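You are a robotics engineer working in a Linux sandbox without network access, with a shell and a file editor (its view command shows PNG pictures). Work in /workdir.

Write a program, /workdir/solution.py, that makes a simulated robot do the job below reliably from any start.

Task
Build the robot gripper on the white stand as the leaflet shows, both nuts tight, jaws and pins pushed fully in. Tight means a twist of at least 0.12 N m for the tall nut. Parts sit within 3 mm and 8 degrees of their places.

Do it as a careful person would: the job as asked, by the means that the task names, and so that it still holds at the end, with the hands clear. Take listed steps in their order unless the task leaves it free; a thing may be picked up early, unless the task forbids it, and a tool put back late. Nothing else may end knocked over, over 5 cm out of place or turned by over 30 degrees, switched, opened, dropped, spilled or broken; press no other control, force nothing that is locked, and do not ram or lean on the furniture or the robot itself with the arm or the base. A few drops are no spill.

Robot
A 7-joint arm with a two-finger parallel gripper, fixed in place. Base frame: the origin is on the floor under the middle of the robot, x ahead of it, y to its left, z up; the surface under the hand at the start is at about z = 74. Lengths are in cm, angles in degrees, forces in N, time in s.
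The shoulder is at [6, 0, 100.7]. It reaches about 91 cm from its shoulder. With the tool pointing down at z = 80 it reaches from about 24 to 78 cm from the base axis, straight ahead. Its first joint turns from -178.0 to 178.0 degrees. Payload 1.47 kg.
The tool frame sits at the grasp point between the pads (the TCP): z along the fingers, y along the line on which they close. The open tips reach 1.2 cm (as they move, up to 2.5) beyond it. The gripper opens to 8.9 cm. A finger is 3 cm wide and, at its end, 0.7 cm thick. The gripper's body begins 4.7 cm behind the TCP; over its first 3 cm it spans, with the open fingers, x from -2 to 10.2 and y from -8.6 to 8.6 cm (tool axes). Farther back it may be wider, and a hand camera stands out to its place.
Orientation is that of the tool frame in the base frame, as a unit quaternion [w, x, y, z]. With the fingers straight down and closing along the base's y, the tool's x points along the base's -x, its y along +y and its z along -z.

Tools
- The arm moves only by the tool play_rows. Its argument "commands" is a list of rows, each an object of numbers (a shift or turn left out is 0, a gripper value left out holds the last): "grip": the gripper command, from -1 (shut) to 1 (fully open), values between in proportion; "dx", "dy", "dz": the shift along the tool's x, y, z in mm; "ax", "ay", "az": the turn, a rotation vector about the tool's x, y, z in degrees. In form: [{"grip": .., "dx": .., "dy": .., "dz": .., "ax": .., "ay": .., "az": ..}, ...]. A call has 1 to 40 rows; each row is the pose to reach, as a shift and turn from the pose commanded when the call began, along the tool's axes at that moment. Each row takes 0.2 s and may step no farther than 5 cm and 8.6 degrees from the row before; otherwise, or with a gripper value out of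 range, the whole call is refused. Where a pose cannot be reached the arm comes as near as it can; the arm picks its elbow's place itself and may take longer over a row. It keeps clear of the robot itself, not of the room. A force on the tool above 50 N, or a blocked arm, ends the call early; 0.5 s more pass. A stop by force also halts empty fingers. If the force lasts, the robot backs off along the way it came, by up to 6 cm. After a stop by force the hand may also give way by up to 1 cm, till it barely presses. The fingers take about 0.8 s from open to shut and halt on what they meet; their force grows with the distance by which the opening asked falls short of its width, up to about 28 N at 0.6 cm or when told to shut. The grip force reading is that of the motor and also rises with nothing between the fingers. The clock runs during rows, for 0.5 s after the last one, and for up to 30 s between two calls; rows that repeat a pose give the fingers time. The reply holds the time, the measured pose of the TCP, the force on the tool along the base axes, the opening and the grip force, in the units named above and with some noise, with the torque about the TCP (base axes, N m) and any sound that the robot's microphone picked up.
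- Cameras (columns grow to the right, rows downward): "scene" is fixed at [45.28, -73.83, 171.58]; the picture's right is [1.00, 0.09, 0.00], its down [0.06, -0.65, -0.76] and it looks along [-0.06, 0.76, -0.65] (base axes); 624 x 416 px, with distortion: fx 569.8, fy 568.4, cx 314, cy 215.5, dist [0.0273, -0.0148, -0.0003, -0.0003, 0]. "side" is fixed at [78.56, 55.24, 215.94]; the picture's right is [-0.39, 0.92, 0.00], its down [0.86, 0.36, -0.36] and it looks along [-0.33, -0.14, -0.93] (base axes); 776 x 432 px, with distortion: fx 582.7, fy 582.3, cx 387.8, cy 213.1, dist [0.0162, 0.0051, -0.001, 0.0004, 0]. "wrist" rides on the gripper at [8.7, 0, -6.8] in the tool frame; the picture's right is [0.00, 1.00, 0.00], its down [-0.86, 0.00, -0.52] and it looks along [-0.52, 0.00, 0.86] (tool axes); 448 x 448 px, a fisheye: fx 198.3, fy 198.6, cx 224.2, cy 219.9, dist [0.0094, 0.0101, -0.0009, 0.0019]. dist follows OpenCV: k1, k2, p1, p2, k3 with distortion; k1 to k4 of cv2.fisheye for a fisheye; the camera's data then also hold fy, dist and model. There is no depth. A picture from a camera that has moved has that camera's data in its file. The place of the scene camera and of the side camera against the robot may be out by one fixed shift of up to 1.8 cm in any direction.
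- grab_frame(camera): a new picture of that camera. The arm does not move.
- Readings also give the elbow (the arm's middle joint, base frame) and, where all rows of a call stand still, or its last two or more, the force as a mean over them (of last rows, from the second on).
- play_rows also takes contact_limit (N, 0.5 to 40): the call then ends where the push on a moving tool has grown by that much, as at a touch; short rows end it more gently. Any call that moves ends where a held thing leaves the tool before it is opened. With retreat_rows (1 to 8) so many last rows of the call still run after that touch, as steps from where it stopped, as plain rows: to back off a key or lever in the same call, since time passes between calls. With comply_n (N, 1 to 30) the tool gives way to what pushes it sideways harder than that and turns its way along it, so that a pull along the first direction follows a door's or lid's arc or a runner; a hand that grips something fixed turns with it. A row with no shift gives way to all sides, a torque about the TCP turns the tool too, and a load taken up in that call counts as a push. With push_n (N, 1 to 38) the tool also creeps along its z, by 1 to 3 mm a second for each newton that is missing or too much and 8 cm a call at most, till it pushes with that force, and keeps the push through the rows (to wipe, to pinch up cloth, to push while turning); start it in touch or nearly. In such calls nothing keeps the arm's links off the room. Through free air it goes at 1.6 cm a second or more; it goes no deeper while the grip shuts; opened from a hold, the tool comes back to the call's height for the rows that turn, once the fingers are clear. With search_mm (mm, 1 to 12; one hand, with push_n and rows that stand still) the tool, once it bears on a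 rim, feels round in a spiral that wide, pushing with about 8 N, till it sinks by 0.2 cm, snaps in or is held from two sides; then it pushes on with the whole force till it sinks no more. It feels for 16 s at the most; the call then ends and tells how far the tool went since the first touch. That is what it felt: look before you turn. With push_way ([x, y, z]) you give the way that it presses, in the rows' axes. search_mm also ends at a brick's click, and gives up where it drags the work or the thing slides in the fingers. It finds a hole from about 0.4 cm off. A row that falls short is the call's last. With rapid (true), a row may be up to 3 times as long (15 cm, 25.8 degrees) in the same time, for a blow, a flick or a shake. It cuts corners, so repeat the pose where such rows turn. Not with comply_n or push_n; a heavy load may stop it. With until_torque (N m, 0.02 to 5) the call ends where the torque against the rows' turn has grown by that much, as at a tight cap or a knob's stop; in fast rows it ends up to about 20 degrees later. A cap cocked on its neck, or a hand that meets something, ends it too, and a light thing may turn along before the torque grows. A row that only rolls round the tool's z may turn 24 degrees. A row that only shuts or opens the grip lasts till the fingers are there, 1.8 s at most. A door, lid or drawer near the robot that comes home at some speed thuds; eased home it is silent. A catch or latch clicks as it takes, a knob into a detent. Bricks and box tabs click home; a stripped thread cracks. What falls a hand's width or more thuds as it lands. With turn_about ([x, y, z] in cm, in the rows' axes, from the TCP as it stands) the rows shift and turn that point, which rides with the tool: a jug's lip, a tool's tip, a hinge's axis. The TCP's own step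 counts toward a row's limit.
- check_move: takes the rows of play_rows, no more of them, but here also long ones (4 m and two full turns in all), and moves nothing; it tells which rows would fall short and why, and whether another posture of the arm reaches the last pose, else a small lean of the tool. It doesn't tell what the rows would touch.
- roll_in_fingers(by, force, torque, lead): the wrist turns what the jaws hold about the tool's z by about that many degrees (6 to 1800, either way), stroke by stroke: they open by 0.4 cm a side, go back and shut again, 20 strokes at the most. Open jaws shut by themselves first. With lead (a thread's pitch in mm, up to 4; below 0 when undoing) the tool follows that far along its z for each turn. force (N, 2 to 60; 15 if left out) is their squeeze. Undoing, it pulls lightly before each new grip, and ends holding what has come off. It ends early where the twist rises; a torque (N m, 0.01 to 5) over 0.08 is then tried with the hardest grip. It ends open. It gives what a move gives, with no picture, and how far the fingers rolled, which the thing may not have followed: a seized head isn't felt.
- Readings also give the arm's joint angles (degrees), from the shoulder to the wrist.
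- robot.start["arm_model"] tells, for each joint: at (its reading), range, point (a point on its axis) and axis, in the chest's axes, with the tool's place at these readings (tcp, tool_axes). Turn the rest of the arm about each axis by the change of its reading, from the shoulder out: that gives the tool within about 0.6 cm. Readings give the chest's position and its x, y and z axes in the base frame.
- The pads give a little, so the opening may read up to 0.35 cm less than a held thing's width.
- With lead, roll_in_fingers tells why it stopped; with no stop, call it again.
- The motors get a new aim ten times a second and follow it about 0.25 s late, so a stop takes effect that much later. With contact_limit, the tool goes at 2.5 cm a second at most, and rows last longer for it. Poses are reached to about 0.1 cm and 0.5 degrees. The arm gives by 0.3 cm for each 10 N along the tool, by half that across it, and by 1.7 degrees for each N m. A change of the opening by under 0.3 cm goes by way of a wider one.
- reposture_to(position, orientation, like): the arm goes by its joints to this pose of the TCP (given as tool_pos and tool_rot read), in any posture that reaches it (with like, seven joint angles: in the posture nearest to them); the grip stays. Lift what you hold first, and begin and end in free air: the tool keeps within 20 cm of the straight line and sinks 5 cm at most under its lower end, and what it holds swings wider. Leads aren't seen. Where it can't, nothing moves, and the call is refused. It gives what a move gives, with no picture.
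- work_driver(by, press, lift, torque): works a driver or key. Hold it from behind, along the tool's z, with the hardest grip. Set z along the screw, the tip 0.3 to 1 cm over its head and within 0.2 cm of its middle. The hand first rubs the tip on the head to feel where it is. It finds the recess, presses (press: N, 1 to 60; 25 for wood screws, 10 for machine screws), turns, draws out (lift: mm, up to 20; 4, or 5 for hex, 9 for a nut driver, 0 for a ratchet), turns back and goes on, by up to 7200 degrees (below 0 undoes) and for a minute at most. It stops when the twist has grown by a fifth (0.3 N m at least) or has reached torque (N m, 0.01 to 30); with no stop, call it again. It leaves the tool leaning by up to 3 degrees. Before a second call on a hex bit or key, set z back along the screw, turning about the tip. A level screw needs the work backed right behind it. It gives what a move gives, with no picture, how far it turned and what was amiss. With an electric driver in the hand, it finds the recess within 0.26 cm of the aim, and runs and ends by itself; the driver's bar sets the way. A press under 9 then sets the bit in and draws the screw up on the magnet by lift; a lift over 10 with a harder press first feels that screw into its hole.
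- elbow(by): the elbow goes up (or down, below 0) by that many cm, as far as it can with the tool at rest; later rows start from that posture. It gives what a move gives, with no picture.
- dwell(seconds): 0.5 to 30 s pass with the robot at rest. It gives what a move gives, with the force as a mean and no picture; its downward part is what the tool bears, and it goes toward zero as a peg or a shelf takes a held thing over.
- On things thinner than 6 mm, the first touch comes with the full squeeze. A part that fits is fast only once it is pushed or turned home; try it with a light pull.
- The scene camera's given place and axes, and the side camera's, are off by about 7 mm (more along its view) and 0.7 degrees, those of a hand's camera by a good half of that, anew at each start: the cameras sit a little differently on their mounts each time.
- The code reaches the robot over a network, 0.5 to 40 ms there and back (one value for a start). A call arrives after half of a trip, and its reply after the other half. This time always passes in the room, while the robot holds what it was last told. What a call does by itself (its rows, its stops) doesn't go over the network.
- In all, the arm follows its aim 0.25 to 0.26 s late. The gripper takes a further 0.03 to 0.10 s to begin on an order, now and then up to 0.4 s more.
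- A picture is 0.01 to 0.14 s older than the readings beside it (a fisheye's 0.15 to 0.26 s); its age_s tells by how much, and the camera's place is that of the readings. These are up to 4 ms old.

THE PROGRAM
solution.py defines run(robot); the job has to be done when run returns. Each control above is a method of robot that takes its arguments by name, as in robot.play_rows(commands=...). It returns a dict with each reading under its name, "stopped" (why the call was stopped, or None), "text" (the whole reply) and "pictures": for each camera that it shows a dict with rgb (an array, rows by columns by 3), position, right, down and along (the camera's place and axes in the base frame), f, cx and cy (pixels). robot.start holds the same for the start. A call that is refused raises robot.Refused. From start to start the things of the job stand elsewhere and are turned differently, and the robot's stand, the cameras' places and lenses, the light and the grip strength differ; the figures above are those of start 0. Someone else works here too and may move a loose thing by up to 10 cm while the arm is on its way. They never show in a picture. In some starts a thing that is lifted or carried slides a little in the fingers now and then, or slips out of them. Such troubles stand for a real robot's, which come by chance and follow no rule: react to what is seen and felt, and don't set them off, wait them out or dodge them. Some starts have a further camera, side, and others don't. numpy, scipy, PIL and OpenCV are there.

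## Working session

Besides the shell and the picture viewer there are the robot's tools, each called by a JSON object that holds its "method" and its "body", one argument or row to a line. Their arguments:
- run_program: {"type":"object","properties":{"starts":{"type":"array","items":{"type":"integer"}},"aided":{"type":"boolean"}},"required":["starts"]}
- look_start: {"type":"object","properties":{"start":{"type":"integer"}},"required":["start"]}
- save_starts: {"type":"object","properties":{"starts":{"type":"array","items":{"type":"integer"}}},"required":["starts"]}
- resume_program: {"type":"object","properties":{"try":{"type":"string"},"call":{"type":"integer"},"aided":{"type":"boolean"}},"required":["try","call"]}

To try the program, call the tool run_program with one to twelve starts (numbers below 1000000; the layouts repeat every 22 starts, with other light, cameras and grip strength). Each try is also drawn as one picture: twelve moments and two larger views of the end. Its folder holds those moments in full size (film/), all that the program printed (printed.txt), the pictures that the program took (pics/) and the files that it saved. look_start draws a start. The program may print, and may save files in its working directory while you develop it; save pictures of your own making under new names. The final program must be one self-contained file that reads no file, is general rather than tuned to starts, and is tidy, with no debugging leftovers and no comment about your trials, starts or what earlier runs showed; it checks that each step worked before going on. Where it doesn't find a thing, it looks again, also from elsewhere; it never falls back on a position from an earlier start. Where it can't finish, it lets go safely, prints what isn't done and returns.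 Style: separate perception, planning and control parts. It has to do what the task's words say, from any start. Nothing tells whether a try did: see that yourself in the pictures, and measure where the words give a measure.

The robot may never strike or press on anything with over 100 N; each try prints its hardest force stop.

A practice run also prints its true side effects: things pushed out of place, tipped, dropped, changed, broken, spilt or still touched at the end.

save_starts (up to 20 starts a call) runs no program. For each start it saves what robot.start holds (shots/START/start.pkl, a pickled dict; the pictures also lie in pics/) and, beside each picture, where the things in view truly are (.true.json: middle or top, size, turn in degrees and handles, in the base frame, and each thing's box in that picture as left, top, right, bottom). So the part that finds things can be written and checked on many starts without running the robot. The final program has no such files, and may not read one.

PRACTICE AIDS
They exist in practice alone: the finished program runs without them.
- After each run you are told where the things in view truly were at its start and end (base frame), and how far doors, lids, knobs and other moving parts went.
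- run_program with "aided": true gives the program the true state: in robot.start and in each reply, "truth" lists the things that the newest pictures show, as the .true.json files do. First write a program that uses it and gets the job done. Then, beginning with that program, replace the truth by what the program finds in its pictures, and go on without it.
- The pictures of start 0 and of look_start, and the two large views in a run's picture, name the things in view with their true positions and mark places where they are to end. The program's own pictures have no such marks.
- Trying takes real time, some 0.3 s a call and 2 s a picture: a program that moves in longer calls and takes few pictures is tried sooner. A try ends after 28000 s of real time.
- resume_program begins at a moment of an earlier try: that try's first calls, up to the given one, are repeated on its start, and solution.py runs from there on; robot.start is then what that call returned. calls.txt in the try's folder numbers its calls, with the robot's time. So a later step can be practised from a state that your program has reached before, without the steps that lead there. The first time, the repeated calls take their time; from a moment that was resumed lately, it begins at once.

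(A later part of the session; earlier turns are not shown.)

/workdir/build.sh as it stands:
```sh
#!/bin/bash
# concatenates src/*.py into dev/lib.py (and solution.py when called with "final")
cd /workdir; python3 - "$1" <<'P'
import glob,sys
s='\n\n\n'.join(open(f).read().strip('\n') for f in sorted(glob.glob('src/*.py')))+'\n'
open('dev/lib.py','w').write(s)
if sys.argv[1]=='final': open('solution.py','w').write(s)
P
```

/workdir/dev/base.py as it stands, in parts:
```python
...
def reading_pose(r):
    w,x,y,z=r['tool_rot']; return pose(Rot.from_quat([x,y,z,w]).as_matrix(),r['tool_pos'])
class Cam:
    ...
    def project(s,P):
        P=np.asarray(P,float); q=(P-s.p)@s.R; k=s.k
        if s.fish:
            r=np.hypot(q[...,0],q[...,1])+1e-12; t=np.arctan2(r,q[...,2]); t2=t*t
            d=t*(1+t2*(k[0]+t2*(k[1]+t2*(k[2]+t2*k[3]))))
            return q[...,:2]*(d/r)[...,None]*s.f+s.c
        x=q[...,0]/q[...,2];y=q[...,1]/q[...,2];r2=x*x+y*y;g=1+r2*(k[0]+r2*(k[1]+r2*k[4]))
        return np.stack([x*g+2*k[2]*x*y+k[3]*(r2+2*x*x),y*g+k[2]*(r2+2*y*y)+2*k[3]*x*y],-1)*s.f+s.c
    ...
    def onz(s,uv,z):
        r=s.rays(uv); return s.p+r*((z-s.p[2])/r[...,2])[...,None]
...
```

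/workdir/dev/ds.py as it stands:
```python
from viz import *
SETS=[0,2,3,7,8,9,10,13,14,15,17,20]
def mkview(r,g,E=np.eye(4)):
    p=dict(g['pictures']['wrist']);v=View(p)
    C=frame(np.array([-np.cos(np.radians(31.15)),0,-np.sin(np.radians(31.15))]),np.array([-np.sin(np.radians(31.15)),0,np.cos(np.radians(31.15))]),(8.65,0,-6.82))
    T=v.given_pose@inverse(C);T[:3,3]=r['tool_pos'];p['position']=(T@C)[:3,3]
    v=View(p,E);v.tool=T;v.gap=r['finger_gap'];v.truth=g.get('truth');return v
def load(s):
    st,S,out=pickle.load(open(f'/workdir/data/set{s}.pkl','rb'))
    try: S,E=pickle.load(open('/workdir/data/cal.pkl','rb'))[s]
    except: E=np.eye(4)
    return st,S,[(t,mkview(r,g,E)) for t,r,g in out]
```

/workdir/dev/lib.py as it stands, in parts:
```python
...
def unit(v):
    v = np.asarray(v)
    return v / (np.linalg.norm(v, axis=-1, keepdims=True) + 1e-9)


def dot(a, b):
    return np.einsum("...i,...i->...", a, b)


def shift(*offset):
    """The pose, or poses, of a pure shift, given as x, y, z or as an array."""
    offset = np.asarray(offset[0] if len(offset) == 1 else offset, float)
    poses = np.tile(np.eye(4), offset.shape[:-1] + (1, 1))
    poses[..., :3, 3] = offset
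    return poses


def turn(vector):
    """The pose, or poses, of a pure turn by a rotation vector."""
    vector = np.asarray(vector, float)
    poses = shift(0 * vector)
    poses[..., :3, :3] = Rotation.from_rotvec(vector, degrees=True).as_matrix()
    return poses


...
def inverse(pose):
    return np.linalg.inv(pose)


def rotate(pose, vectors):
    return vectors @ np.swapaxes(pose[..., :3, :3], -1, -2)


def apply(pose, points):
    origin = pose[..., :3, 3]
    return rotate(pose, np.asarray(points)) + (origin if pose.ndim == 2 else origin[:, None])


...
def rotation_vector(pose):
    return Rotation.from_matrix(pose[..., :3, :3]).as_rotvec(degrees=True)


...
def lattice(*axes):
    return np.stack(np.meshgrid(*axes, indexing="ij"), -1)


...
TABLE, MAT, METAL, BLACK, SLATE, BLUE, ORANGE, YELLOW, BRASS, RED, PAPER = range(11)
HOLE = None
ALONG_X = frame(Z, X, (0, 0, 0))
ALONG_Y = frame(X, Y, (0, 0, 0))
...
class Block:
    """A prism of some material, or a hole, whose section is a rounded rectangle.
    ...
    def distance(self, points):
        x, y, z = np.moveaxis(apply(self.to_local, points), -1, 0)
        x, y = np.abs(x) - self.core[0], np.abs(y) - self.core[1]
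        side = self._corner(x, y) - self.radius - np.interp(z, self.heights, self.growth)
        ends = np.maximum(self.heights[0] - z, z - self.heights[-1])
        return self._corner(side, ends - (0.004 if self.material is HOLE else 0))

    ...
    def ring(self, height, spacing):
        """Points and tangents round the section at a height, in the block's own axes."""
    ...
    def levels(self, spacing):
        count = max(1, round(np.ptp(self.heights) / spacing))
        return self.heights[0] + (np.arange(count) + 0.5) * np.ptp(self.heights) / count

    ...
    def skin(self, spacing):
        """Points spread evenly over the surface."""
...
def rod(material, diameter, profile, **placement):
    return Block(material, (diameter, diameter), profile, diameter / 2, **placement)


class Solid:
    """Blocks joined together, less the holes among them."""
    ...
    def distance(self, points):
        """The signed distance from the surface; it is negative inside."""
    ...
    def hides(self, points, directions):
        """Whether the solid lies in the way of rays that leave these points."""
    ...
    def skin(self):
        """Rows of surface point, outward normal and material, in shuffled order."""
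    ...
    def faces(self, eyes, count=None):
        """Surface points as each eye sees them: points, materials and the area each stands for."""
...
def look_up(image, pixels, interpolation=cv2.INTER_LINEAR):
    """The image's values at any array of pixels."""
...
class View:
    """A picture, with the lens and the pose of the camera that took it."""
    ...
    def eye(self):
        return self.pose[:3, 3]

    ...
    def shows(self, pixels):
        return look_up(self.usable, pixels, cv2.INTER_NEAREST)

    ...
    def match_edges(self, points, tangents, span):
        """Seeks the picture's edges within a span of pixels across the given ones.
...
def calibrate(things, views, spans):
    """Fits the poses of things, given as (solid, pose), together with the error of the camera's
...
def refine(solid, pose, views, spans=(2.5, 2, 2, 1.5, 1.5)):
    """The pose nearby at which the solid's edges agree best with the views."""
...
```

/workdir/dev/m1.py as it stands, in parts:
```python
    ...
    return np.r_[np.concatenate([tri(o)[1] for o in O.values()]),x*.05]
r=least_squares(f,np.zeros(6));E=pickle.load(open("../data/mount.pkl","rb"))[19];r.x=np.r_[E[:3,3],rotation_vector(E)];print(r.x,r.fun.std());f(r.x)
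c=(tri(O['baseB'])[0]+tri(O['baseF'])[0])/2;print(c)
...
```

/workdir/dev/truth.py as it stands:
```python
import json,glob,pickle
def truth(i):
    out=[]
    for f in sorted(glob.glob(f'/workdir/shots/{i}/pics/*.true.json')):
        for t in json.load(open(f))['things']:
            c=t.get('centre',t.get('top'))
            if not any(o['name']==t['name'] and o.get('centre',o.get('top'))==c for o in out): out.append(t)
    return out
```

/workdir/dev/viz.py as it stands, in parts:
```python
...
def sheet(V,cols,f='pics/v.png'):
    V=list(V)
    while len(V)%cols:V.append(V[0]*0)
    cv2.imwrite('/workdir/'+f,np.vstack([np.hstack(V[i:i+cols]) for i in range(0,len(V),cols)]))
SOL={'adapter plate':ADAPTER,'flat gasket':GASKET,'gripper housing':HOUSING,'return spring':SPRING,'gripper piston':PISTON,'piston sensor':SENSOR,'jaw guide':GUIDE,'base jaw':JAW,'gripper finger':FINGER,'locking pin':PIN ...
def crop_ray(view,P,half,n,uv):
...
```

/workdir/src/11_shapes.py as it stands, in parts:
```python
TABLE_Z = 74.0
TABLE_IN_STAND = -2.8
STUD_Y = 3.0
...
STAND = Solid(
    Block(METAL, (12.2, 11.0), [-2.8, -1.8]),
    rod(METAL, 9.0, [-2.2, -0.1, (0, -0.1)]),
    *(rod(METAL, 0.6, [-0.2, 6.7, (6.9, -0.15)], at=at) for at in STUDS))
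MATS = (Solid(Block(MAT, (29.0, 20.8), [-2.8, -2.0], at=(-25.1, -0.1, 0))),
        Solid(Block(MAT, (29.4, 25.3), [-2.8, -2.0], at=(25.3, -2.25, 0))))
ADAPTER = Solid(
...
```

View /workdir/pics/v.png

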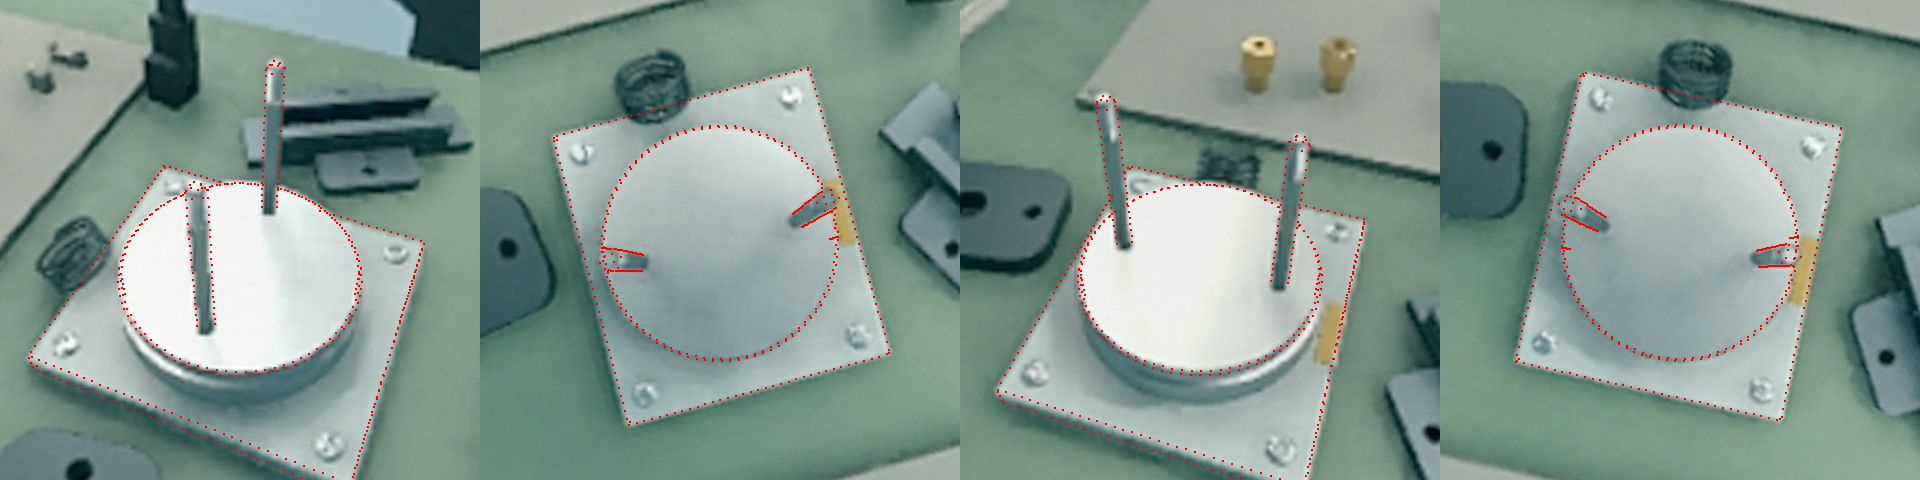

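```bash
cd /workdir/dev; cat > m3.py <<'E'
from ds import *
import lib
def handmask(v): v.usable[345:]=0;v.usable[255:,:165]=0;v.usable[255:,285:]=0;return v
def tpose(t):
    s=SOL[t['name']];R=turn(t['yaw']*Z)
    if t['name']=='locking pin':R=R@turn(90*X)
    return shift(t['centre'])@R@shift(-s.middle)
OBS={}
for s in (3,9,10,20,14):
    st,S,vs=load(s)
    for t,v in vs:handmask(v)
    cv=[v for t,v in vs if t=='stand'];sv=[v for t,v in vs if t=='survey']
    OBS.setdefault('stand',[]).append((S,cv))
    for k in(0,1):OBS.setdefault(f'mat{k}',[]).append((S,cv+sv))
    ts=[t for t in st['truth'] if t['tilt']==0]
    for t in ts:
        g=[v for u,v in vs if u==t and any(w['centre']==t['centre'] for w in v.truth)]
        if len(g)==3:OBS.setdefault(t['name'],[]).append((tpose(t),g))
M=pickle.load(open('../data/mount.pkl','rb'))
from truth import truth
for s in(6,11,19):
    if s==19:
        tr={tuple(t['centre']):t for t in truth(19)};out=[(tr[tuple(c)],r,g) for n,c,r,g in pickle.load(open('../data/parts.pkl','rb')) if tuple(c) in tr]
    else: out=pickle.load(open(f'../data/side{s}.pkl','rb'))
    G={}
    for t,r,g in out:
        if t.get('tilt')==0:G.setdefault(tuple(t['centre']),(t,[]))[1].append(handmask(mkview(r,g,M[s])))
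    for t,g in G.values():
        if len(g)>1 and s!=6:OBS.setdefault(t['name'],[]).append((refine(SOL[t['name']],tpose(t),g,[7,6,5,4,3,3]),g))
SOL['mat0'],SOL['mat1']=MATS
for name in (sys.argv[1:] or OBS):
    name=[n for n in OBS if name in n][0]
    sol=SOL[name];fits=[(T if 'mat' in name else refine(sol,T,g,[3,3,2,2,1.5,1.5]),g) for T,g in OBS[name]]
    d=np.array([apply(inverse(T0)@T,sol.middle)-sol.middle for (T,g),(T0,_) in zip(fits,OBS[name])])
    print('==',name,len(fits),'off',np.median(d,0),d.std(0))
    for bi,b in enumerate(sol.blocks):
        groups={};rnd=np.allclose(b.core,0)
        for h in b.heights:
            p,t=b.ring(h,.1 if sol.reach<8 else .3);n=np.cross(t,Z)
            for key,m in ([('r',np.ones(len(p),bool))] if rnd else [('x+',n[:,0]>.999),('x-',n[:,0]<-.999),('y+',n[:,1]>.999),('y-',n[:,1]<-.999),('c',np.abs(n[:,:2]).max(1)<.85)]):
                if m.any() and (key!='c' or b.radius):groups[(h,key)]=(p[m],t[m],n[m],0*p[m,0])
        if rnd:
            z=np.tile(b.levels(.1),2);groups[('side','r')]=(np.outer(z,Z),np.outer(z*0+1,Z),None,np.repeat([1,-1],len(z)//2)*(b.radius+np.interp(z,b.heights,b.growth)))
        txt=[];last=None
        for key,(p,t,n,r) in groups.items():
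            p=apply(b.pose,p);t=rotate(b.pose,t);A=[];B=[];W=[]
            for T,g in fits:
                for v in g:
                    sight=unit(apply(inverse(T),v.eye)-p);ac=unit(np.cross(t,sight));q=p+r[:,None]*ac
                    ok=~sol.hides(q,sight)&(abs(sol.distance(q))<.02)
                    if not ok.any():continue
                    nn=rotate(b.pose,n) if n is not None else ac*np.sign(r)[:,None]
                    m,o,w,_=v.match_edges(apply(T,q[ok]),rotate(T,t[ok]),2.5)
                    mm=m@(T@b.pose)[:3,:3]
                    A.append(np.c_[dot(m,rotate(T,nn[ok])),mm[:,2],mm[:,:2]*rnd]);B.append(o);W.append(w)
            if not A:continue
            A,B,W=np.vstack(A),np.concatenate(B),np.concatenate(W)
            if len(W)<40 or W.mean()<.3:continue
            x=np.zeros(4)
            for _ in range(8):
                w=W/(1+((B-A@x)/.6)**2);x=np.linalg.solve((A.T*w)@A+np.eye(4)*w.sum()*1.5,(A.T*w)@B)
            txt.append((f' [{key[0]}]' if key[0]!=last else '')+f' {key[1]}{x[0]*100:+.0f}/{x[1]*100:+.0f}'+(f'({x[2]*100:.0f},{x[3]*100:.0f})' if abs(x[2:]).max()>.03 else ''));last=key[0]
        print('  ',bi,''.join(txt))
E
python3 - <<'E'
s=open('../src/11_shapes.py').read()
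s=s.replace("TABLE_IN_STAND = -2.8","TABLE_IN_STAND = -3.0").replace("(12.2, 11.0), [-2.8, -1.8]","(12.4, 11.2), [-3.0, -2.0]").replace("[-2.8, -2.0]","[-3.0, -2.2]").replace("(-25.1, -0.1, 0)","(-25.1, 0.1, 0)").replace("(25.3, -2.25, 0)","(25.25, -2.15, 0)")
open('../src/11_shapes.py','w').write(s)
E
../build.sh; python3 m2.py | head -3; python3 m3.py
```

```text
0 [34.66 38.86 76.97] [ -0.07   0.1  -44.93] E [ 0.    0.07 -0.72] [ 0.07  0.17 -0.17] mats [-25.09   0.35  -2.77] [25.27 -2.08 -2.72] [-0.07 -0.08  0.  ] 0.021
2 [38.19 35.34 76.95] [ -0.01   0.03 -44.89] E [ 0.36 -0.06  0.47] [ 0.05 -0.04  0.02] mats [-25.03   0.16  -2.69] [25.23 -2.13 -2.77] [-0.04  0.07 -0.01] 0.018
3 [41.7  31.8  76.97] [ -0.05   0.07 -44.9 ] E [ 0.04 -0.02 -0.55] [-0.   -0.19 -0.09] mats [-25.05   0.15  -2.68] [25.25 -2.15 -2.77] [ 0.09 -0.01 -0.  ] 0.016
== stand 5 off [-0.01 -0.   -0.06] [0.01 0.01 0.01]
   0  [-3.0] x++3/+27 x-+2/+17 y++3/+10 y-+1/+21 [-2.0] x++0/-6 x--0/-2 y+-1/-2 y-+1/-6
   1  [-0.1] r-3/+6 [0.0] r+4/+4 [side] r+9/+0(-1,3)
   2  [6.7] r-4/+15(-0,4) [6.9] r+3/+2 [side] r-2/-0
   3  [6.7] r-5/+14(3,-3) [6.9] r+2/+4 [side] r-2/-0
== mat0 5 off [0. 0. 0.] [0. 0. 0.]
   0  [-3.0] x++2/+6 x--12/+1 y+-5/+5 y--28/+3 [-2.2] x++4/-0 x--13/+3 y++3/-8 y--24/-12
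== mat1 5 off [-0.  0.  0.] [0. 0. 0.]
   0  [-3.0] x+-30/-6 x-+1/+4 y+-10/+4 y--16/+1 [-2.2] x+-18/-17 x--1/+2 y+-1/-9 y--19/-12
== adapter plate 3 off [0.02 0.02 0.14] [0.01 0.01 0.02]
   0  [0.0] x++1/-1 x-+0/-1 y++1/-3 y--1/-15 c-5/+5 [1.0] x++1/+1 x-+6/-8 y++2/-2 y-+1/+2 c+1/-10
   1  [0.0] r+2/-1 [1.0] r+6/-3 [side] r+8/+0
   2  [0.0] r+1/-7(-3,3) [1.0] r+1/-2 [side] r+2/-0
   3  [0.0] r+1/-17(3,-6) [1.0] r+2/+1 [side] r+2/-0(3,-0)
== piston sensor 6 off [-0.    0.    0.22] [0.04 0.02 0.09]
   0  [0.12] r+3/-7 [side] r+4/-0
   1  [1.9] r-2/-5 [4.15] r-3/+0 [4.3] r+6/-2 [side] r-2/+0
== jaw guide 3 off [-0.   -0.04  0.02] [0.01 0.02 0.06]
   0  [0.0] x++4/+2 x-+4/+3 y+-1/+8 y--2/+9 [0.6] x++2/-3 x-+6/-7 y+-1/-2 y--2/-7
   1  [0.0] x+-1/-11 x--2/-4 y++4/+16 y-+1/-2 c+3/+1 [0.6] x++1/-5 x--2/+2 y+-0/+2 y-+2/-5 c+1/-4
   2  [0.2] y++1/+2 y-+1/+3 [1.9] x++1/+16 x-+1/+7 y+-4/-0 y--5/-5
   3  [0.6] y++1/-27 y-+8/-16 [1.9] y+-2/-7 y--3/-3
   4  [0.6] y++4/+7 y-+4/+16
   5  [0.0] r+3/-0 [0.6] r-4/-1 [side] r-6/+0
   6  [0.0] r+12/-7(7,-2) [0.6] r-2/+4 [side] r-2/+0(0,-4)
   7  [0.0] r+6/+3(-2,-3) [0.6] r-2/+3 [side] r-2/+0
== base jaw 12 off [-0.01 -0.   -0.02] [0.03 0.02 0.04]
   0  [0.0] x+-2/+5 x--2/+8 y+-2/+9 y--3/+5 [0.75] x+-2/-0 x-+1/+0 y++0/+1 y-+1/+4
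   1  [0.5] x++2/-9 x-+6/-4 [1.7] x+-7/-16 x--12/+3
   2  [1.45] x+-5/-3 x--8/-12 y+-5/-6 y--4/-5 [2.4] x+-2/-6 x--3/-7 y+-2/-10 y--1/-8
   3  [3.8] x++1/+7 x--1/+4 y+-1/+2 y--2/+7 [4.0] x++4/+12 x-+4/+11 y++1/+10 y--0/+9
   4  [-0.6] r-1/-1 [0.6] r+2/-1 [side] r+3/+0(12,-4)
== gripper finger 9 off [ 0.02 -0.    0.15] [0.02 0.02 0.08]
   0  [0.0] x++0/+0 x-+0/+1 y+-0/+6 y--1/-2 [2.6] x+-3/-1 y+-1/-3 y--1/-1
   1  [2.3] y++1/-4 y-+0/-5 [4.6] x++3/-1 x-+2/-3 y+-1/-4 y--1/-5
   2  [6.15] x+-3/+5 x--2/+4 y++0/+2 y--0/+2 [6.3] x++2/+2 x-+3/+1 y++3/+3 y-+3/+2
   3 
   4  [-1.05] r+15/-2(-8,-1) [1.05] r+12/+3(-4,-0) [side] r-5/-0(13,0)
== locking pin 10 off [-0.01  0.02  0.01] [0.01 0.06 0.03]
   0  [0.0] r-2/-1 [0.15] r-5/-7 [side] r-4/+0
   1  [2.5] r-4/+1 [3.95] r-8/+8 [4.1] r-2/-2 [side] r-2/+0
== finger pad 10 off [0.01 0.02 0.09] [0.02 0.05 0.04]
   0  [0.0] x++1/+5 x--1/+1 y+-2/+3 y--1/+6 [2.0] x+-0/-3 x--2/-3 y+-1/-1 y--1/-1
   1  [0.15] x++5/-11 x-+3/-8 y--1/+3 [2.0] x++1/+1 x-+0/+0 y++0/+2 y-+1/+1
   2  [-1.2] x++15/-2 x-+14/-0 [-0.8] x+-4/+4 x--7/+3 y+-2/-0 y-+2/+2
== tall nut 6 off [ 0.   -0.01  0.13] [0.02 0.03 0.07]
   0  [0.0] r+5/+1
   1  [1.1] r+2/+12 [2.5] r-0/+1 [2.6] r+7/-3 [side] r+0/-0(3,-2)
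   2  [2.6] r+1/-2 [side] r+2/-0
== flat gasket 2 off [ 0.06 -0.01  0.06] [0.03 0.01 0.08]
   0  [0.0] x+-1/+1 x-+1/+9 y+-3/+10 y--1/+3 [0.2] x++2/-5 x-+1/-6 y++0/+3 y--0/+3 c+0/-4
   1  [0.0] r-0/+13 [0.2] r-1/-2
   2  [0.0] r-2/+10 [0.2] r-2/+1
   3  [0.0] r-0/+11 [0.2] r-3/-2
== gripper housing 3 off [-0.05  0.01  0.14] [0.04 0.03 0.04]
   0  [0.0] x+-6/-4 x--1/+5 y+-3/-5 y-+1/+6 [3.6] x+-0/-1 x--0/+1 y++0/-2 y-+0/-4 c-1/-2
   1  [0.0] r-7/+17(3,-7) [2.0] r-4/+13 [side] r-2/-0(3,-5)
   2  [0.1] r+2/-4(3,1) [2.0] r+1/+16(5,-2) [side] r+1/+0(6,-3)
   3  [0.4] r+6/+8 [3.6] r+1/+2 [side] r+1/-0(2,6)
   4  [3.6] r+1/-3 [side] r+0/+0
   5  [3.6] r+2/-0 [side] r-0/+0
== return spring 4 off [ 0.   -0.02  0.12] [0.02 0.01 0.04]
   0  [0.0] r-3/+4 [1.55] r-7/-13 [side] r+1/-0
   1  [0.0] r+0/-2 [1.55] r+6/+1 [side] r+4/-0(1,-4)
== gripper piston 4 off [-0.    0.03  0.11] [0.02 0.03 0.08]
   0  [0.15] r-4/-7 [0.9] r-3/+1 [1.0] r+5/-3 [side] r-2/-0
   1  [3.25] r-5/-5 [3.4] r-1/+1 [side] r-2/-0
```

```bash
cd /workdir/dev; cat > ../src/11_shapes.py <<'E'
# The stand's frame has its origin on top of the round platform, x to the right and y to the back
# (the yellow mark is in front). A part's frame is that of its place there, at its foot.
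TABLE_Z = 74.0
TABLE_IN_STAND = -3.0
STUDS = ((0, -3.0, 0), (0, 3.0, 0))
BOSS = (3.6, -2.73, 0)

STAND = Solid(
    Block(METAL, (12.4, 11.2), [-3.0, -2.0]),
    rod(METAL, 9.3, [-2.2, -0.75, (-0.6, -0.15)]),
    rod(METAL, 8.9, [-1.0, 0]),
    *(rod(METAL, 0.57, [-0.2, 6.8, (6.95, -0.12)], at=at) for at in STUDS))
MATS = (Solid(Block(MAT, (28.9, 20.6), [-3.0, -2.2], at=(-25.05, 0.2, 0))),
        Solid(Block(MAT, (29.2, 25.1), [-3.0, -2.2], at=(25.17, -2.08, 0))))
ADAPTER = Solid(
    Block(BLACK, (5.6, 8.4), [0, 1.0], 1.3),
    rod(HOLE, 1.68, [0, 1.0]),
    *(rod(HOLE, 0.78, [0, 1.0], at=at) for at in STUDS))
GASKET = Solid(
    Block(BLUE, (4.8, 7.8), [0, 0.2], 0.6),
    rod(HOLE, 1.6, [0, 0.2]),
    *(rod(HOLE, 0.72, [0, 0.2], at=at) for at in STUDS))
HOUSING = Solid(
    Block(METAL, (4.8, 7.8), [0, 3.6], 0.6),
    rod(METAL, 1.85, [0.2, 2.15], at=BOSS),
    rod(HOLE, 1.12, [0.25, 2.15], at=BOSS),
    rod(HOLE, 3.42, [0.5, 3.6]),
    *(rod(HOLE, 0.82, [0, 3.6], at=at) for at in STUDS))
SENSOR = Solid(
    rod(METAL, 1.0, [(0, -0.12), 0.12, 2.1]),
    rod(YELLOW, 1.48, [1.9, 4.15, (4.3, -0.12)]))
SPRING = Solid(
    rod(BLACK, 3.0, [0, 1.55]),
    rod(HOLE, 2.56, [0, 1.55]))
PISTON = Solid(
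    rod(BRASS, 3.18, [(0, -0.15), 0.15, 0.9, (1.0, -0.07)]),
    rod(METAL, 1.18, [0.8, 3.25, (3.4, -0.15)]))
GUIDE = Solid(
    Block(SLATE, (11.2, 3.16), [0, 0.6]),
    Block(SLATE, (4.8, 7.8), [0, 0.6], 0.6),
    Block(SLATE, (8.6, 3.16), [0.2, 1.9]),
    Block(HOLE, (9.0, 1.56), [0.6, 1.9]),
    Block(HOLE, (9.0, 2.3), [0.6, 1.5]),
    rod(HOLE, 1.3, [0, 0.6]),
    *(rod(HOLE, 0.68, [0, 0.6], at=at) for at in STUDS))
NUT = Solid(
    rod(BRASS, 1.15, [0, 1.4]),
    rod(BRASS, 1.6, [1.2, 2.52, (2.6, -0.05)]),
    rod(HOLE, 0.62, [0, 2.6]))
JAW = Solid(
    Block(METAL, (3.4, 2.2), [0, 0.75]),
    Block(METAL, (3.4, 1.4), [0.5, 1.7]),
    Block(METAL, (3.4, 2.2), [1.35, 2.25]),
    Block(METAL, (1.2, 1.2), [2.1, 3.8, (4.0, -0.16)]),
    rod(HOLE, 0.6, [-0.6, 0.6], at=(0, 0, 3.1), axes=ALONG_Y))
FINGER = Solid(
    Block(BLACK, (2.2, 2.1), [0, 2.6]),
    Block(BLACK, (1.3, 2.1), [2.3, 4.6], at=(-0.45, 0, 0)),
    Block(BLACK, (0.7, 1.3), [4.4, 6.15, (6.3, -0.12)], at=(-0.45, 0, 0)),
    Block(HOLE, (1.3, 1.3), [(0, 0.15), 0.15, 1.85]),
    rod(HOLE, 0.7, [-1.05, 1.05], at=(0, 0, 0.85), axes=ALONG_Y))
PIN = Solid(
    rod(METAL, 0.45, [(0, -0.12), 0.15, 2.7]),
    rod(RED, 1.38, [2.5, 3.95, (4.1, -0.15)]))
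PAD = Solid(
    Block(ORANGE, (2.0, 2.2), [0, 2.0], at=(-0.2, 0, 0)),
    Block(HOLE, (0.76, 1.36), [(0, 0.15), 0.15, 2.0]),
    Block(HOLE, (0.5, 2.0), [(-1.2, 0.7), -0.78], at=(0, 0, 1.0), axes=ALONG_X))
E
../build.sh; python3 m2.py >/dev/null; cat > m4.py <<'E'
from ds import *
def handmask(v): v.usable[345:]=0;v.usable[255:,:165]=0;v.usable[255:,285:]=0;return v
def tpose(t):
    s=SOL[t['name']];R=turn(t['yaw']*Z);c=list(t['centre']);c[2]=t['foot_top_z'][0]+s.middle[2]
    return shift(c)@R@shift(-s.middle)
for s in SETS:
    st,S,vs=load(s)
    for t,v in vs:handmask(v)
    cv=[v for t,v in vs if t=='stand'];sv=[v for t,v in vs if t=='survey']
    for mode in (0,1):
        if mode:(S,),E=calibrate([(STAND,S)],cv,[3,2,2,1.5,1.5,1.5,1.5,1.5,1.5])
        else:E=inverse(cv[0].given_pose)@cv[0].pose
        for t,v in vs:v.pose=v.given_pose@E
        D=[]
        for t in st['truth']:
            g=[v for u,v in vs if u==t and any(w['centre']==t['centre'] for w in v.truth)]
            if len(g)==3 and t['tilt']==0 and 'pin' not in t['name']:
                sol=SOL[t['name']];T=refine(sol,tpose(t),g,[3,3,2,2,1.5,1.5]);D.append(apply(T,sol.middle)-apply(tpose(t),sol.middle))
        print(s,S[:3,3],'E',E[:3,3],rotation_vector(E),'parts',np.median(D,0),np.std(D,0))
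    if s in(9,):
        out=pickle.load(open(f'/workdir/data/set{s}.pkl','rb'))[2]
        print(np.array([g['pictures']['wrist']['position'][2]-mkview(r,g).eye[2] for t,r,g in out]))
        print(np.array([np.hypot(*r['tool_pos'][:2]) for t,r,g in out]).round())
E
python3 m4.py
```

```text
0 [34.66 38.86 76.93] E [ 0.    0.01 -0.66] [-0.05  0.16 -0.17] parts [ 0.01 -0.01  0.04] [0.04 0.04 0.06]
0 [34.65 38.87 76.93] E [-0.08 -0.1  -0.68] [-0.35  0.33 -0.11] parts [ 0.01  0.   -0.02] [0.05 0.05 0.06]
2 [38.18 35.34 76.93] E [ 0.36 -0.11  0.49] [-0.08 -0.05  0.05] parts [-0.01  0.    0.05] [0.04 0.03 0.06]
2 [38.16 35.34 76.94] E [ 0.36 -0.18  0.46] [-0.29 -0.17  0.63] parts [-0.02 -0.01  0.03] [0.04 0.03 0.06]
3 [41.69 31.8  76.97] E [ 0.04 -0.05 -0.55] [-0.09 -0.21 -0.07] parts [-0.03 -0.01  0.08] [0.03 0.04 0.06]
3 [41.68 31.8  76.97] E [ 0.02 -0.18 -0.63] [-0.44 -0.28  0.48] parts [-0.02 -0.01  0.04] [0.02 0.03 0.06]
7 [38.18 42.4  76.96] E [-0.29 -0.08 -0.16] [-0.32 -0.35  0.31] parts [ 0.01 -0.01  0.07] [0.04 0.03 0.04]
7 [38.17 42.4  76.96] E [-0.3  -0.18 -0.18] [-0.59 -0.4   0.65] parts [ 0.01 -0.01  0.03] [0.06 0.02 0.04]
8 [52.33 28.28 76.97] E [ 0.41  0.4  -0.39] [-0.11  0.11  0.12] parts [0.02 0.   0.09] [0.03 0.02 0.07]
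8 [52.32 28.27 76.95] E [ 0.39  0.33 -0.37] [-0.29  0.07  0.48] parts [0.02 0.   0.06] [0.04 0.02 0.07]
9 [52.32 28.25 76.95] E [ 0.47 -0.1  -1.03] [ 0.25  0.18 -0.05] parts [0.04 0.   0.09] [0.03 0.03 0.08]
9 [52.32 28.27 76.97] E [ 0.37 -0.17 -1.15] [0.03 0.4  0.2 ] parts [ 0.04 -0.01  0.1 ] [0.03 0.03 0.09]
[-0.13 -0.14 -0.14 -0.16 -0.14 -0.12 -0.13 -0.12 -0.14 -0.1  -0.12 -0.09 -0.15 -0.12 -0.15 -0.12 -0.12 -0.16 -0.15 -0.13 -0.13 -0.14 -0.15 -0.16 -0.14 -0.11 -0.09 -0.15 -0.15 -0.13 -0.15 -0.12 -0.14
 -0.15 -0.17 -0.16 -0.14 -0.13 -0.15 -0.12 -0.16 -0.14 -0.16 -0.15 -0.1  -0.13 -0.14 -0.19 -0.16 -0.13 -0.13 -0.16 -0.16 -0.14 -0.12 -0.13 -0.12 -0.13 -0.15]
[57. 56. 64. 73. 73. 73. 66. 64. 67. 63. 60. 58. 66. 57. 61. 63. 55. 68. 66. 68. 56. 54. 56. 62. 60. 62. 50. 48. 50. 50. 48. 50. 52. 50. 52. 71. 69. 71. 65. 63. 65. 51. 49. 51. 76. 74. 76. 57. 55.
 57. 72. 70. 72. 67. 65. 67. 72. 70. 72.]
10 [46.99 -2.04 76.96] E [-0.14  0.49 -0.08] [-0.14  0.21 -0.09] parts [0.   0.01 0.05] [0.03 0.03 0.06]
10 [46.99 -2.02 76.94] E [-0.15  0.37 -0.15] [-0.47  0.14  0.37] parts [ 0.    0.01 -0.02] [0.02 0.03 0.07]
13 [ 7.03 46.98 76.93] E [ 0.46  0.07 -0.42] [ 0.01 -0.23 -0.12] parts [-0.   -0.02  0.07] [0.03 0.03 0.06]
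13 [ 7.03 46.97 76.94] E [ 0.39  0.02 -0.46] [-0.14 -0.12  0.1 ] parts [-0.   -0.02  0.05] [0.03 0.03 0.06]
14 [38.2  35.37 76.96] E [0.26 0.11 0.43] [0.11 0.49 0.2 ] parts [0.01 0.01 0.05] [0.03 0.03 0.05]
14 [38.19 35.36 76.95] E [0.24 0.02 0.38] [-0.15  0.47  0.45] parts [0.01 0.01 0.03] [0.03 0.03 0.05]
15 [47.   27.94 76.96] E [-0.13 -0.2  -0.49] [-0.45  0.17  0.03] parts [ 0.06 -0.03  0.06] [0.03 0.03 0.07]
15 [46.99 27.96 76.97] E [-0.09 -0.26 -0.49] [-0.61 -0.08  0.77] parts [ 0.06 -0.05  0.05] [0.04 0.05 0.08]
17 [48.78 24.74 76.92] E [ 0.36  0.08 -1.04] [-0.05 -0.08 -0.09] parts [0.   0.01 0.07] [0.03 0.02 0.05]
17 [48.78 24.75 76.92] E [ 0.27  0.01 -1.06] [-0.21  0.09  0.04] parts [0.01 0.01 0.05] [0.02 0.02 0.05]
20 [47.01 -7.02 76.98] E [-0.12 -0.02  0.08] [ 0.02 -0.23 -0.45] parts [ 0.01 -0.01  0.1 ] [0.05 0.03 0.07]
20 [47.   -7.01 76.98] E [-0.11 -0.09 -0.  ] [-0.24 -0.4   0.23] parts [ 0.   -0.02  0.09] [0.07 0.07 0.07]
```

```bash
cd /workdir
cd dev; python3 - <<'E'
from ds import *
from base import reading_pose
V=[]
for i,k in((3,'scene'),(8,'scene'),(7,'scene'),(4,'scene'),(2,'scene'),(6,'scene')):
    d=pickle.load(open(f'../shots/{i}/start.pkl','rb'));v=View(d['pictures'][k]);T=reading_pose(d)
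    e=apply(inverse(T),v.eye);ax=X if abs(e[1])>abs(e[0]) else Y
    u=np.arange(-13,13,.08);w=np.arange(-30,5,.08)
    P=u[None,:,None]*ax+w[:,None,None]*Z
    im=np.ascontiguousarray(look_up(v.rgb,v.project(apply(T,P)),cv2.INTER_CUBIC)[...,::-1])
    for a in range(-10,11,5):
        for b in range(-25,5,5):cv2.circle(im,(int((a+13)/.08),int((b+30)/.08)),2,(0,0,255),-1)
    cv2.putText(im,str(unit(e)),(3,13),0,.5,(0,0,255));V.append(im)
a=np.hstack(V)
M=pickle.load(open('../data/mount.pkl','rb'))
W=[g['pictures']['wrist']['rgb'][...,::-1] for t,r,g in pickle.load(open('../data/side6.pkl','rb')) if t['name']=='grip']
b=np.hstack([cv2.resize((255*(W[i][200:400,40:410]/255.)**.55).astype(np.uint8),(650,351),interpolation=cv2.INTER_CUBIC) for i in(0,2,5)])
cv2.imwrite('../pics/v.png',np.vstack([a,b]))
E
```

```text
(no output)
```

View /workdir/pics/v.png

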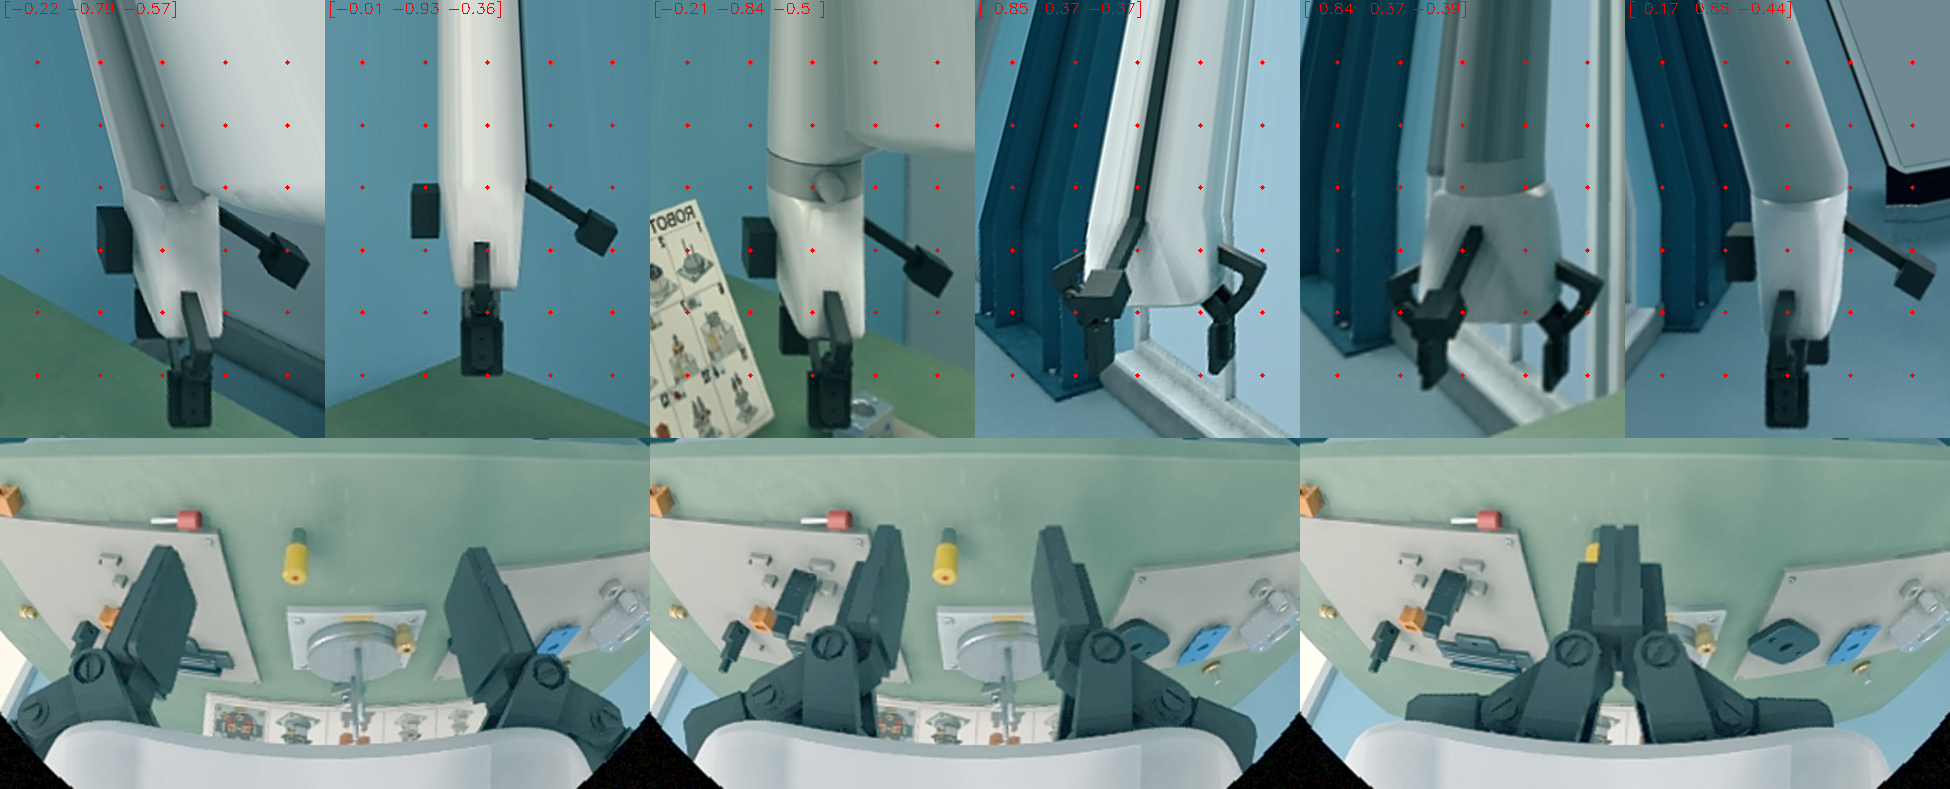

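```bash
cd /workdir
cd dev; cat > m5.py <<'E'
from ds import *
def handmask(v): v.usable[345:]=0;v.usable[255:,:165]=0;v.usable[255:,285:]=0;return v
def tpose(t):
    s=SOL[t['name']];R=turn(t['yaw']*Z)
    if t['name']=='locking pin':R=R@turn(90*X)
    return shift(t['centre'])@R@shift(-s.middle)
B=np.array([[1/3,1/3,1/3],[1,0,-1],[-.5,1,-.5]]).T
F={m:[] for m in range(11)}
for s in SETS:
    st,S,vs=load(s)
    for t,v in vs:handmask(v)
    def col(v,P):
        px=v.project(P);ok=v.shows(px)>0
        return np.log(look_up(v.rgb,px)[ok]+10.)@B
    mp=apply(S,np.vstack([m.skin[m.skin[:,5]>.9,:3] for m in MATS]));tp=apply(S,lattice(np.arange(-48,48,1.),[-19,-17,12,14],[-3]).reshape(-1,3))
    sv=[v for t,v in vs if t=='survey']
    ref=np.median(np.vstack([col(v,mp) for v in sv]),0)
    print(s,ref,np.median(np.vstack([col(v,tp) for v in sv]),0)-ref,np.array([np.median(col(v,mp)[:,0])-ref[0] for t,v in vs[::6]]))
    for t,v in vs:
        for m,P in((MAT,mp),(TABLE,tp)):
            P=P[np.linalg.norm(P-v.eye,axis=1)<40][::7]
            if len(P):F[m].append(col(v,P)-ref)
    for t in st['truth']:
        g=[v for u,v in vs if u==t and any(w['centre']==t['centre'] for w in v.truth)]
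        if len(g)==3 and t['tilt']==0:
            sol=SOL[t['name']];T=refine(sol,tpose(t),g)
            for v in g+sorted(sv,key=lambda v:np.linalg.norm(v.eye-T[:3,3]))[:3]:
                p,m,a=(x[0] for x in sol.faces(apply(inverse(T),v.eye)[None],300));k=a>np.random.rand(len(a))*a.max()
                for mm in set(m[k,0]):F[mm].append(col(v,apply(T,p[k&(m[:,0]==mm)]))-ref)
F={m:np.vstack(f) for m,f in F.items() if f};pickle.dump(F,open('../data/col.pkl','wb'))
N='TABLE MAT METAL BLACK SLATE BLUE ORANGE YELLOW BRASS RED'.split()
for m,f in F.items():
    K={METAL:4,BRASS:3,TABLE:2,MAT:2}.get(m,2);f=f[np.random.permutation(len(f))[:20000]]
    mu=f[np.argsort(f[:,0])[((np.arange(K)+.5)/K*len(f)).astype(int)]];sd=np.tile(f.std(0),(K,1));w=np.ones(K)/K
    for _ in range(80):
        p=w*np.exp(-.5*(((f[:,None]-mu)/sd)**2).sum(-1))/sd.prod(1)/15.7;r=p/(p.sum(1,keepdims=True)+.05)
        w=r.mean(0);mu=r.T@f/r.sum(0)[:,None];sd=np.sqrt(np.einsum('nk,nkd->kd',r,(f[:,None]-mu)**2)/r.sum(0)[:,None])
    print(N[m],' '.join(f'{w[k]:.2f}{mu[k]}{sd[k]}' for k in range(K)))
from base import Cam
for i,k,uv in((0,'side',(377,72)),(0,'scene',(104,272)),(2,'scene',(467,380)),(4,'scene',(520,358)),(19,'side',(543,3))):
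    print(Cam(pickle.load(open(f'../shots/{i}/start.pkl','rb'))['pictures'][k]).onz(np.array([uv],float),75),end='')
E
python3 m5.py
```

```text
0 [ 4.9  -0.09  0.07] [-0.24 -0.15  0.15] [-0.    0.02 -0.01 -0.11 -0.09 -0.04 -0.08  0.1  -0.02  0.02 -0.11]
2 [5.1  0.07 0.07] [-0.23 -0.1   0.15] [ 0.08 -0.05 -0.17 -0.14 -0.26 -0.1  -0.09  0.17  0.09 -0.03  0.  ]
3 [4.98 0.01 0.08] [-0.23 -0.12  0.15] [-0.01  0.03 -0.03 -0.01 -0.03 -0.12  0.02  0.09 -0.02 -0.04 -0.1 ]
7 [ 4.96 -0.03  0.07] [-0.22 -0.12  0.14] [ 0.02  0.07 -0.06 -0.06 -0.06  0.02 -0.05 -0.    0.01 -0.05 -0.06]
8 [ 5.1  -0.05  0.06] [-0.25 -0.12  0.15] [ 0.08  0.01 -0.1  -0.04 -0.2  -0.09  0.07  0.07  0.02 -0.02]
9 [ 5.07 -0.05  0.07] [-0.26 -0.12  0.15] [-0.02  0.   -0.24 -0.03 -0.07 -0.26  0.09  0.11  0.03 -0.15]
10 [ 5.02 -0.11  0.07] [-0.23 -0.12  0.14] [ 0.01 -0.01 -0.07 -0.12 -0.04 -0.08 -0.01 -0.05 -0.11  0.04 -0.11]
13 [ 5.21 -0.05  0.03] [-0.25 -0.12  0.15] [-0.05  0.04 -0.06 -0.    0.01  0.06  0.03  0.05  0.11 -0.2 ]
14 [ 5.02 -0.06  0.05] [-0.24 -0.12  0.14] [ 0.08 -0.   -0.08 -0.02 -0.14 -0.13 -0.02  0.02  0.03  0.   -0.16]
15 [ 4.93 -0.02  0.07] [-0.35 -0.19  0.18] [-0.13 -0.05 -0.1  -0.21 -0.19 -0.06  0.06  0.13  0.09 -0.13]
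17 [4.96 0.   0.07] [-0.27 -0.14  0.16] [ 0.02 -0.   -0.02 -0.07 -0.06 -0.05 -0.14 -0.   -0.06 -0.06]
20 [ 4.86 -0.02  0.06] [-0.24 -0.12  0.15] [ 0.04  0.01 -0.02 -0.22 -0.17  0.08 -0.14 -0.03  0.01 -0.05 -0.05]
TABLE 0.35[-0.41 -0.21  0.2 ][0.11 0.06 0.03] 0.54[-0.16 -0.09  0.13][0.1  0.03 0.02]
MAT 0.33[-0.15 -0.05  0.02][0.1  0.04 0.01] 0.52[ 0.07  0.02 -0.01][0.07 0.02 0.01]
METAL 0.20[-0.69 -0.39  0.16][0.17 0.1  0.06] 0.24[-0.34 -0.22  0.06][0.12 0.08 0.03] 0.23[-0.01 -0.11  0.  ][0.12 0.04 0.02] 0.21[ 0.29 -0.03 -0.03][0.14 0.04 0.01]
BLACK 0.55[-1.36 -0.66  0.24][0.27 0.11 0.06] 0.40[-0.71 -0.37  0.12][0.2  0.11 0.05]
SLATE 0.44[-1.01 -0.59  0.17][0.27 0.13 0.05] 0.50[-0.29 -0.25  0.04][0.23 0.09 0.03]
BLUE 0.73[-0.45 -1.42  0.23][0.08 0.08 0.03] 0.21[-0.37 -1.07  0.12][0.09 0.17 0.04]
ORANGE 0.47[-0.77  0.95  0.07][0.3  0.38 0.04] 0.42[-0.21  0.87 -0.02][0.15 0.19 0.03]
YELLOW 0.42[-0.5   1.11  0.39][0.22 0.21 0.07] 0.49[-0.25  0.69  0.21][0.21 0.23 0.06]
BRASS 0.40[-0.57  0.36  0.18][0.17 0.16 0.05] 0.42[-0.08  0.51  0.09][0.22 0.13 0.03] 0.10[ 0.29  0.14 -0.  ][0.19 0.1  0.03]
RED 0.29[-0.57  0.45 -0.22][0.33 0.14 0.07] 0.62[-0.51  0.82 -0.42][0.23 0.12 0.06]
[[-9.99 14.48 75.  ]][[-11.13  13.76  75.  ]][[-10.18  18.01  75.  ]][[ 9.49  3.26 75.  ]][[-8.48 17.49 75.  ]]
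```

```bash
cd /workdir/dev; python3 - <<'E'
from ds import *
F=pickle.load(open('../data/col.pkl','rb'))
N='TABLE MAT METAL BLACK SLATE BLUE ORANGE YELLOW BRASS RED'.split()
for m,f in F.items():
    f=f@np.array([[1,-.45,.16],[0,1,0],[0,0,1]])
    K={METAL:3,BRASS:3}.get(m,2);f=f[np.random.permutation(len(f))[:20000]]
    mu=f[np.argsort(f[:,0])[((np.arange(K)+.5)/K*len(f)).astype(int)]];sd=np.tile(f.std(0),(K,1));w=np.ones(K)/K
    for _ in range(80):
        p=w*np.exp(-.5*(((f[:,None]-mu)/sd)**2).sum(-1))/sd.prod(1)/15.7;r=p/(p.sum(1,keepdims=True)+.05)
        w=r.mean(0);mu=r.T@f/r.sum(0)[:,None];sd=np.sqrt(np.einsum('nk,nkd->kd',r,(f[:,None]-mu)**2)/r.sum(0)[:,None])
    print(N[m],' '.join(f'{w[k]:.2f}{mu[k]}{(sd[k]*100).round(1)}' for k in range(K)))
M=pickle.load(open('../data/mount.pkl','rb'));S=shift(47,-12,76.95)@turn(-90*Z)
out=pickle.load(open('../data/parts.pkl','rb'));V=[]
def ortho(vs,S,c,z):
    u=np.arange(-6,6,.03);P=np.stack(np.broadcast_arrays(c[0]+u[None],c[1]-u[:,None],z),-1)
    im=np.ascontiguousarray(np.mean([look_up(v.rgb,v.project(apply(S,P))) for v in vs],0).astype(np.uint8)[...,::-1])
    for a in range(-5,6):
        for b in range(-5,6):cv2.circle(im,(round((a+6)/.03),round((b+6)/.03)),1+(a==b==0),(0,0,255),-1)
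    return im
for n,c,z in(('cradle',(18,-10),-1.3),('socket',(-28,-6),-.9),('pegs',(32,6),-1.6)):
    V.append(ortho([mkview(r,g,M[19]) for k,_,r,g in out if k==n],S,c,z))
st,S,vs=load(0);V.append(ortho([v for t,v in vs if t!='survey' and t!='stand' and t['name'] in('flat gasket',)],S,(-25,3),-1.3))
sheet(V,4)
E
```

```text
TABLE 0.22[-0.46 -0.05  0.14][14.7  3.   1.2] 0.68[-0.21 -0.02  0.11][13.2  2.9  1.7]
MAT 0.45[-0.13  0.02 -0.01][13.9  2.4  0.8] 0.40[ 0.08 -0.02  0.01][7.2 1.9 0.7]
METAL 0.29[-0.63 -0.06  0.04][26.7 10.8  5.2] 0.43[-0.16 -0.09  0.  ][22.2  5.7  1.5] 0.20[ 0.29 -0.18  0.02][14.   3.9  1.3]
BLACK 0.56[-1.2  -0.    0.03][43.4  8.   6.1] 0.40[-0.9  -0.11  0.  ][31.7  5.6  1.8]
SLATE 0.45[-1.01 -0.13  0.01][34.   9.6  3.2] 0.51[-0.32 -0.13 -0.  ][26.8  4.9  1.3]
BLUE 0.26[-0.4  -0.93  0.07][11.6 15.7  3.8] 0.70[-0.44 -1.24  0.16][8.9 5.2 1.9]
ORANGE 0.45[-0.8   1.25 -0.06][28.1 37.7  4. ] 0.44[-0.21  0.97 -0.04][14.3 23.8  2.9]
YELLOW 0.41[-0.49  1.34  0.32][23.1 16.8  5.5] 0.51[-0.29  0.8   0.17][24.6 20.1  4.7]
BRASS 0.13[0.16 0.28 0.09][18.1 15.4  4.5] 0.75[-0.4   0.6   0.08][30.3 14.1  3.2] 0.05[ 0.4  -0.09  0.04][10.4  6.8  1.9]
RED 0.50[-0.45  0.82 -0.38][23.8 14.   7.7] 0.36[-0.66  1.18 -0.55][21.1 11.2  5.2]
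```

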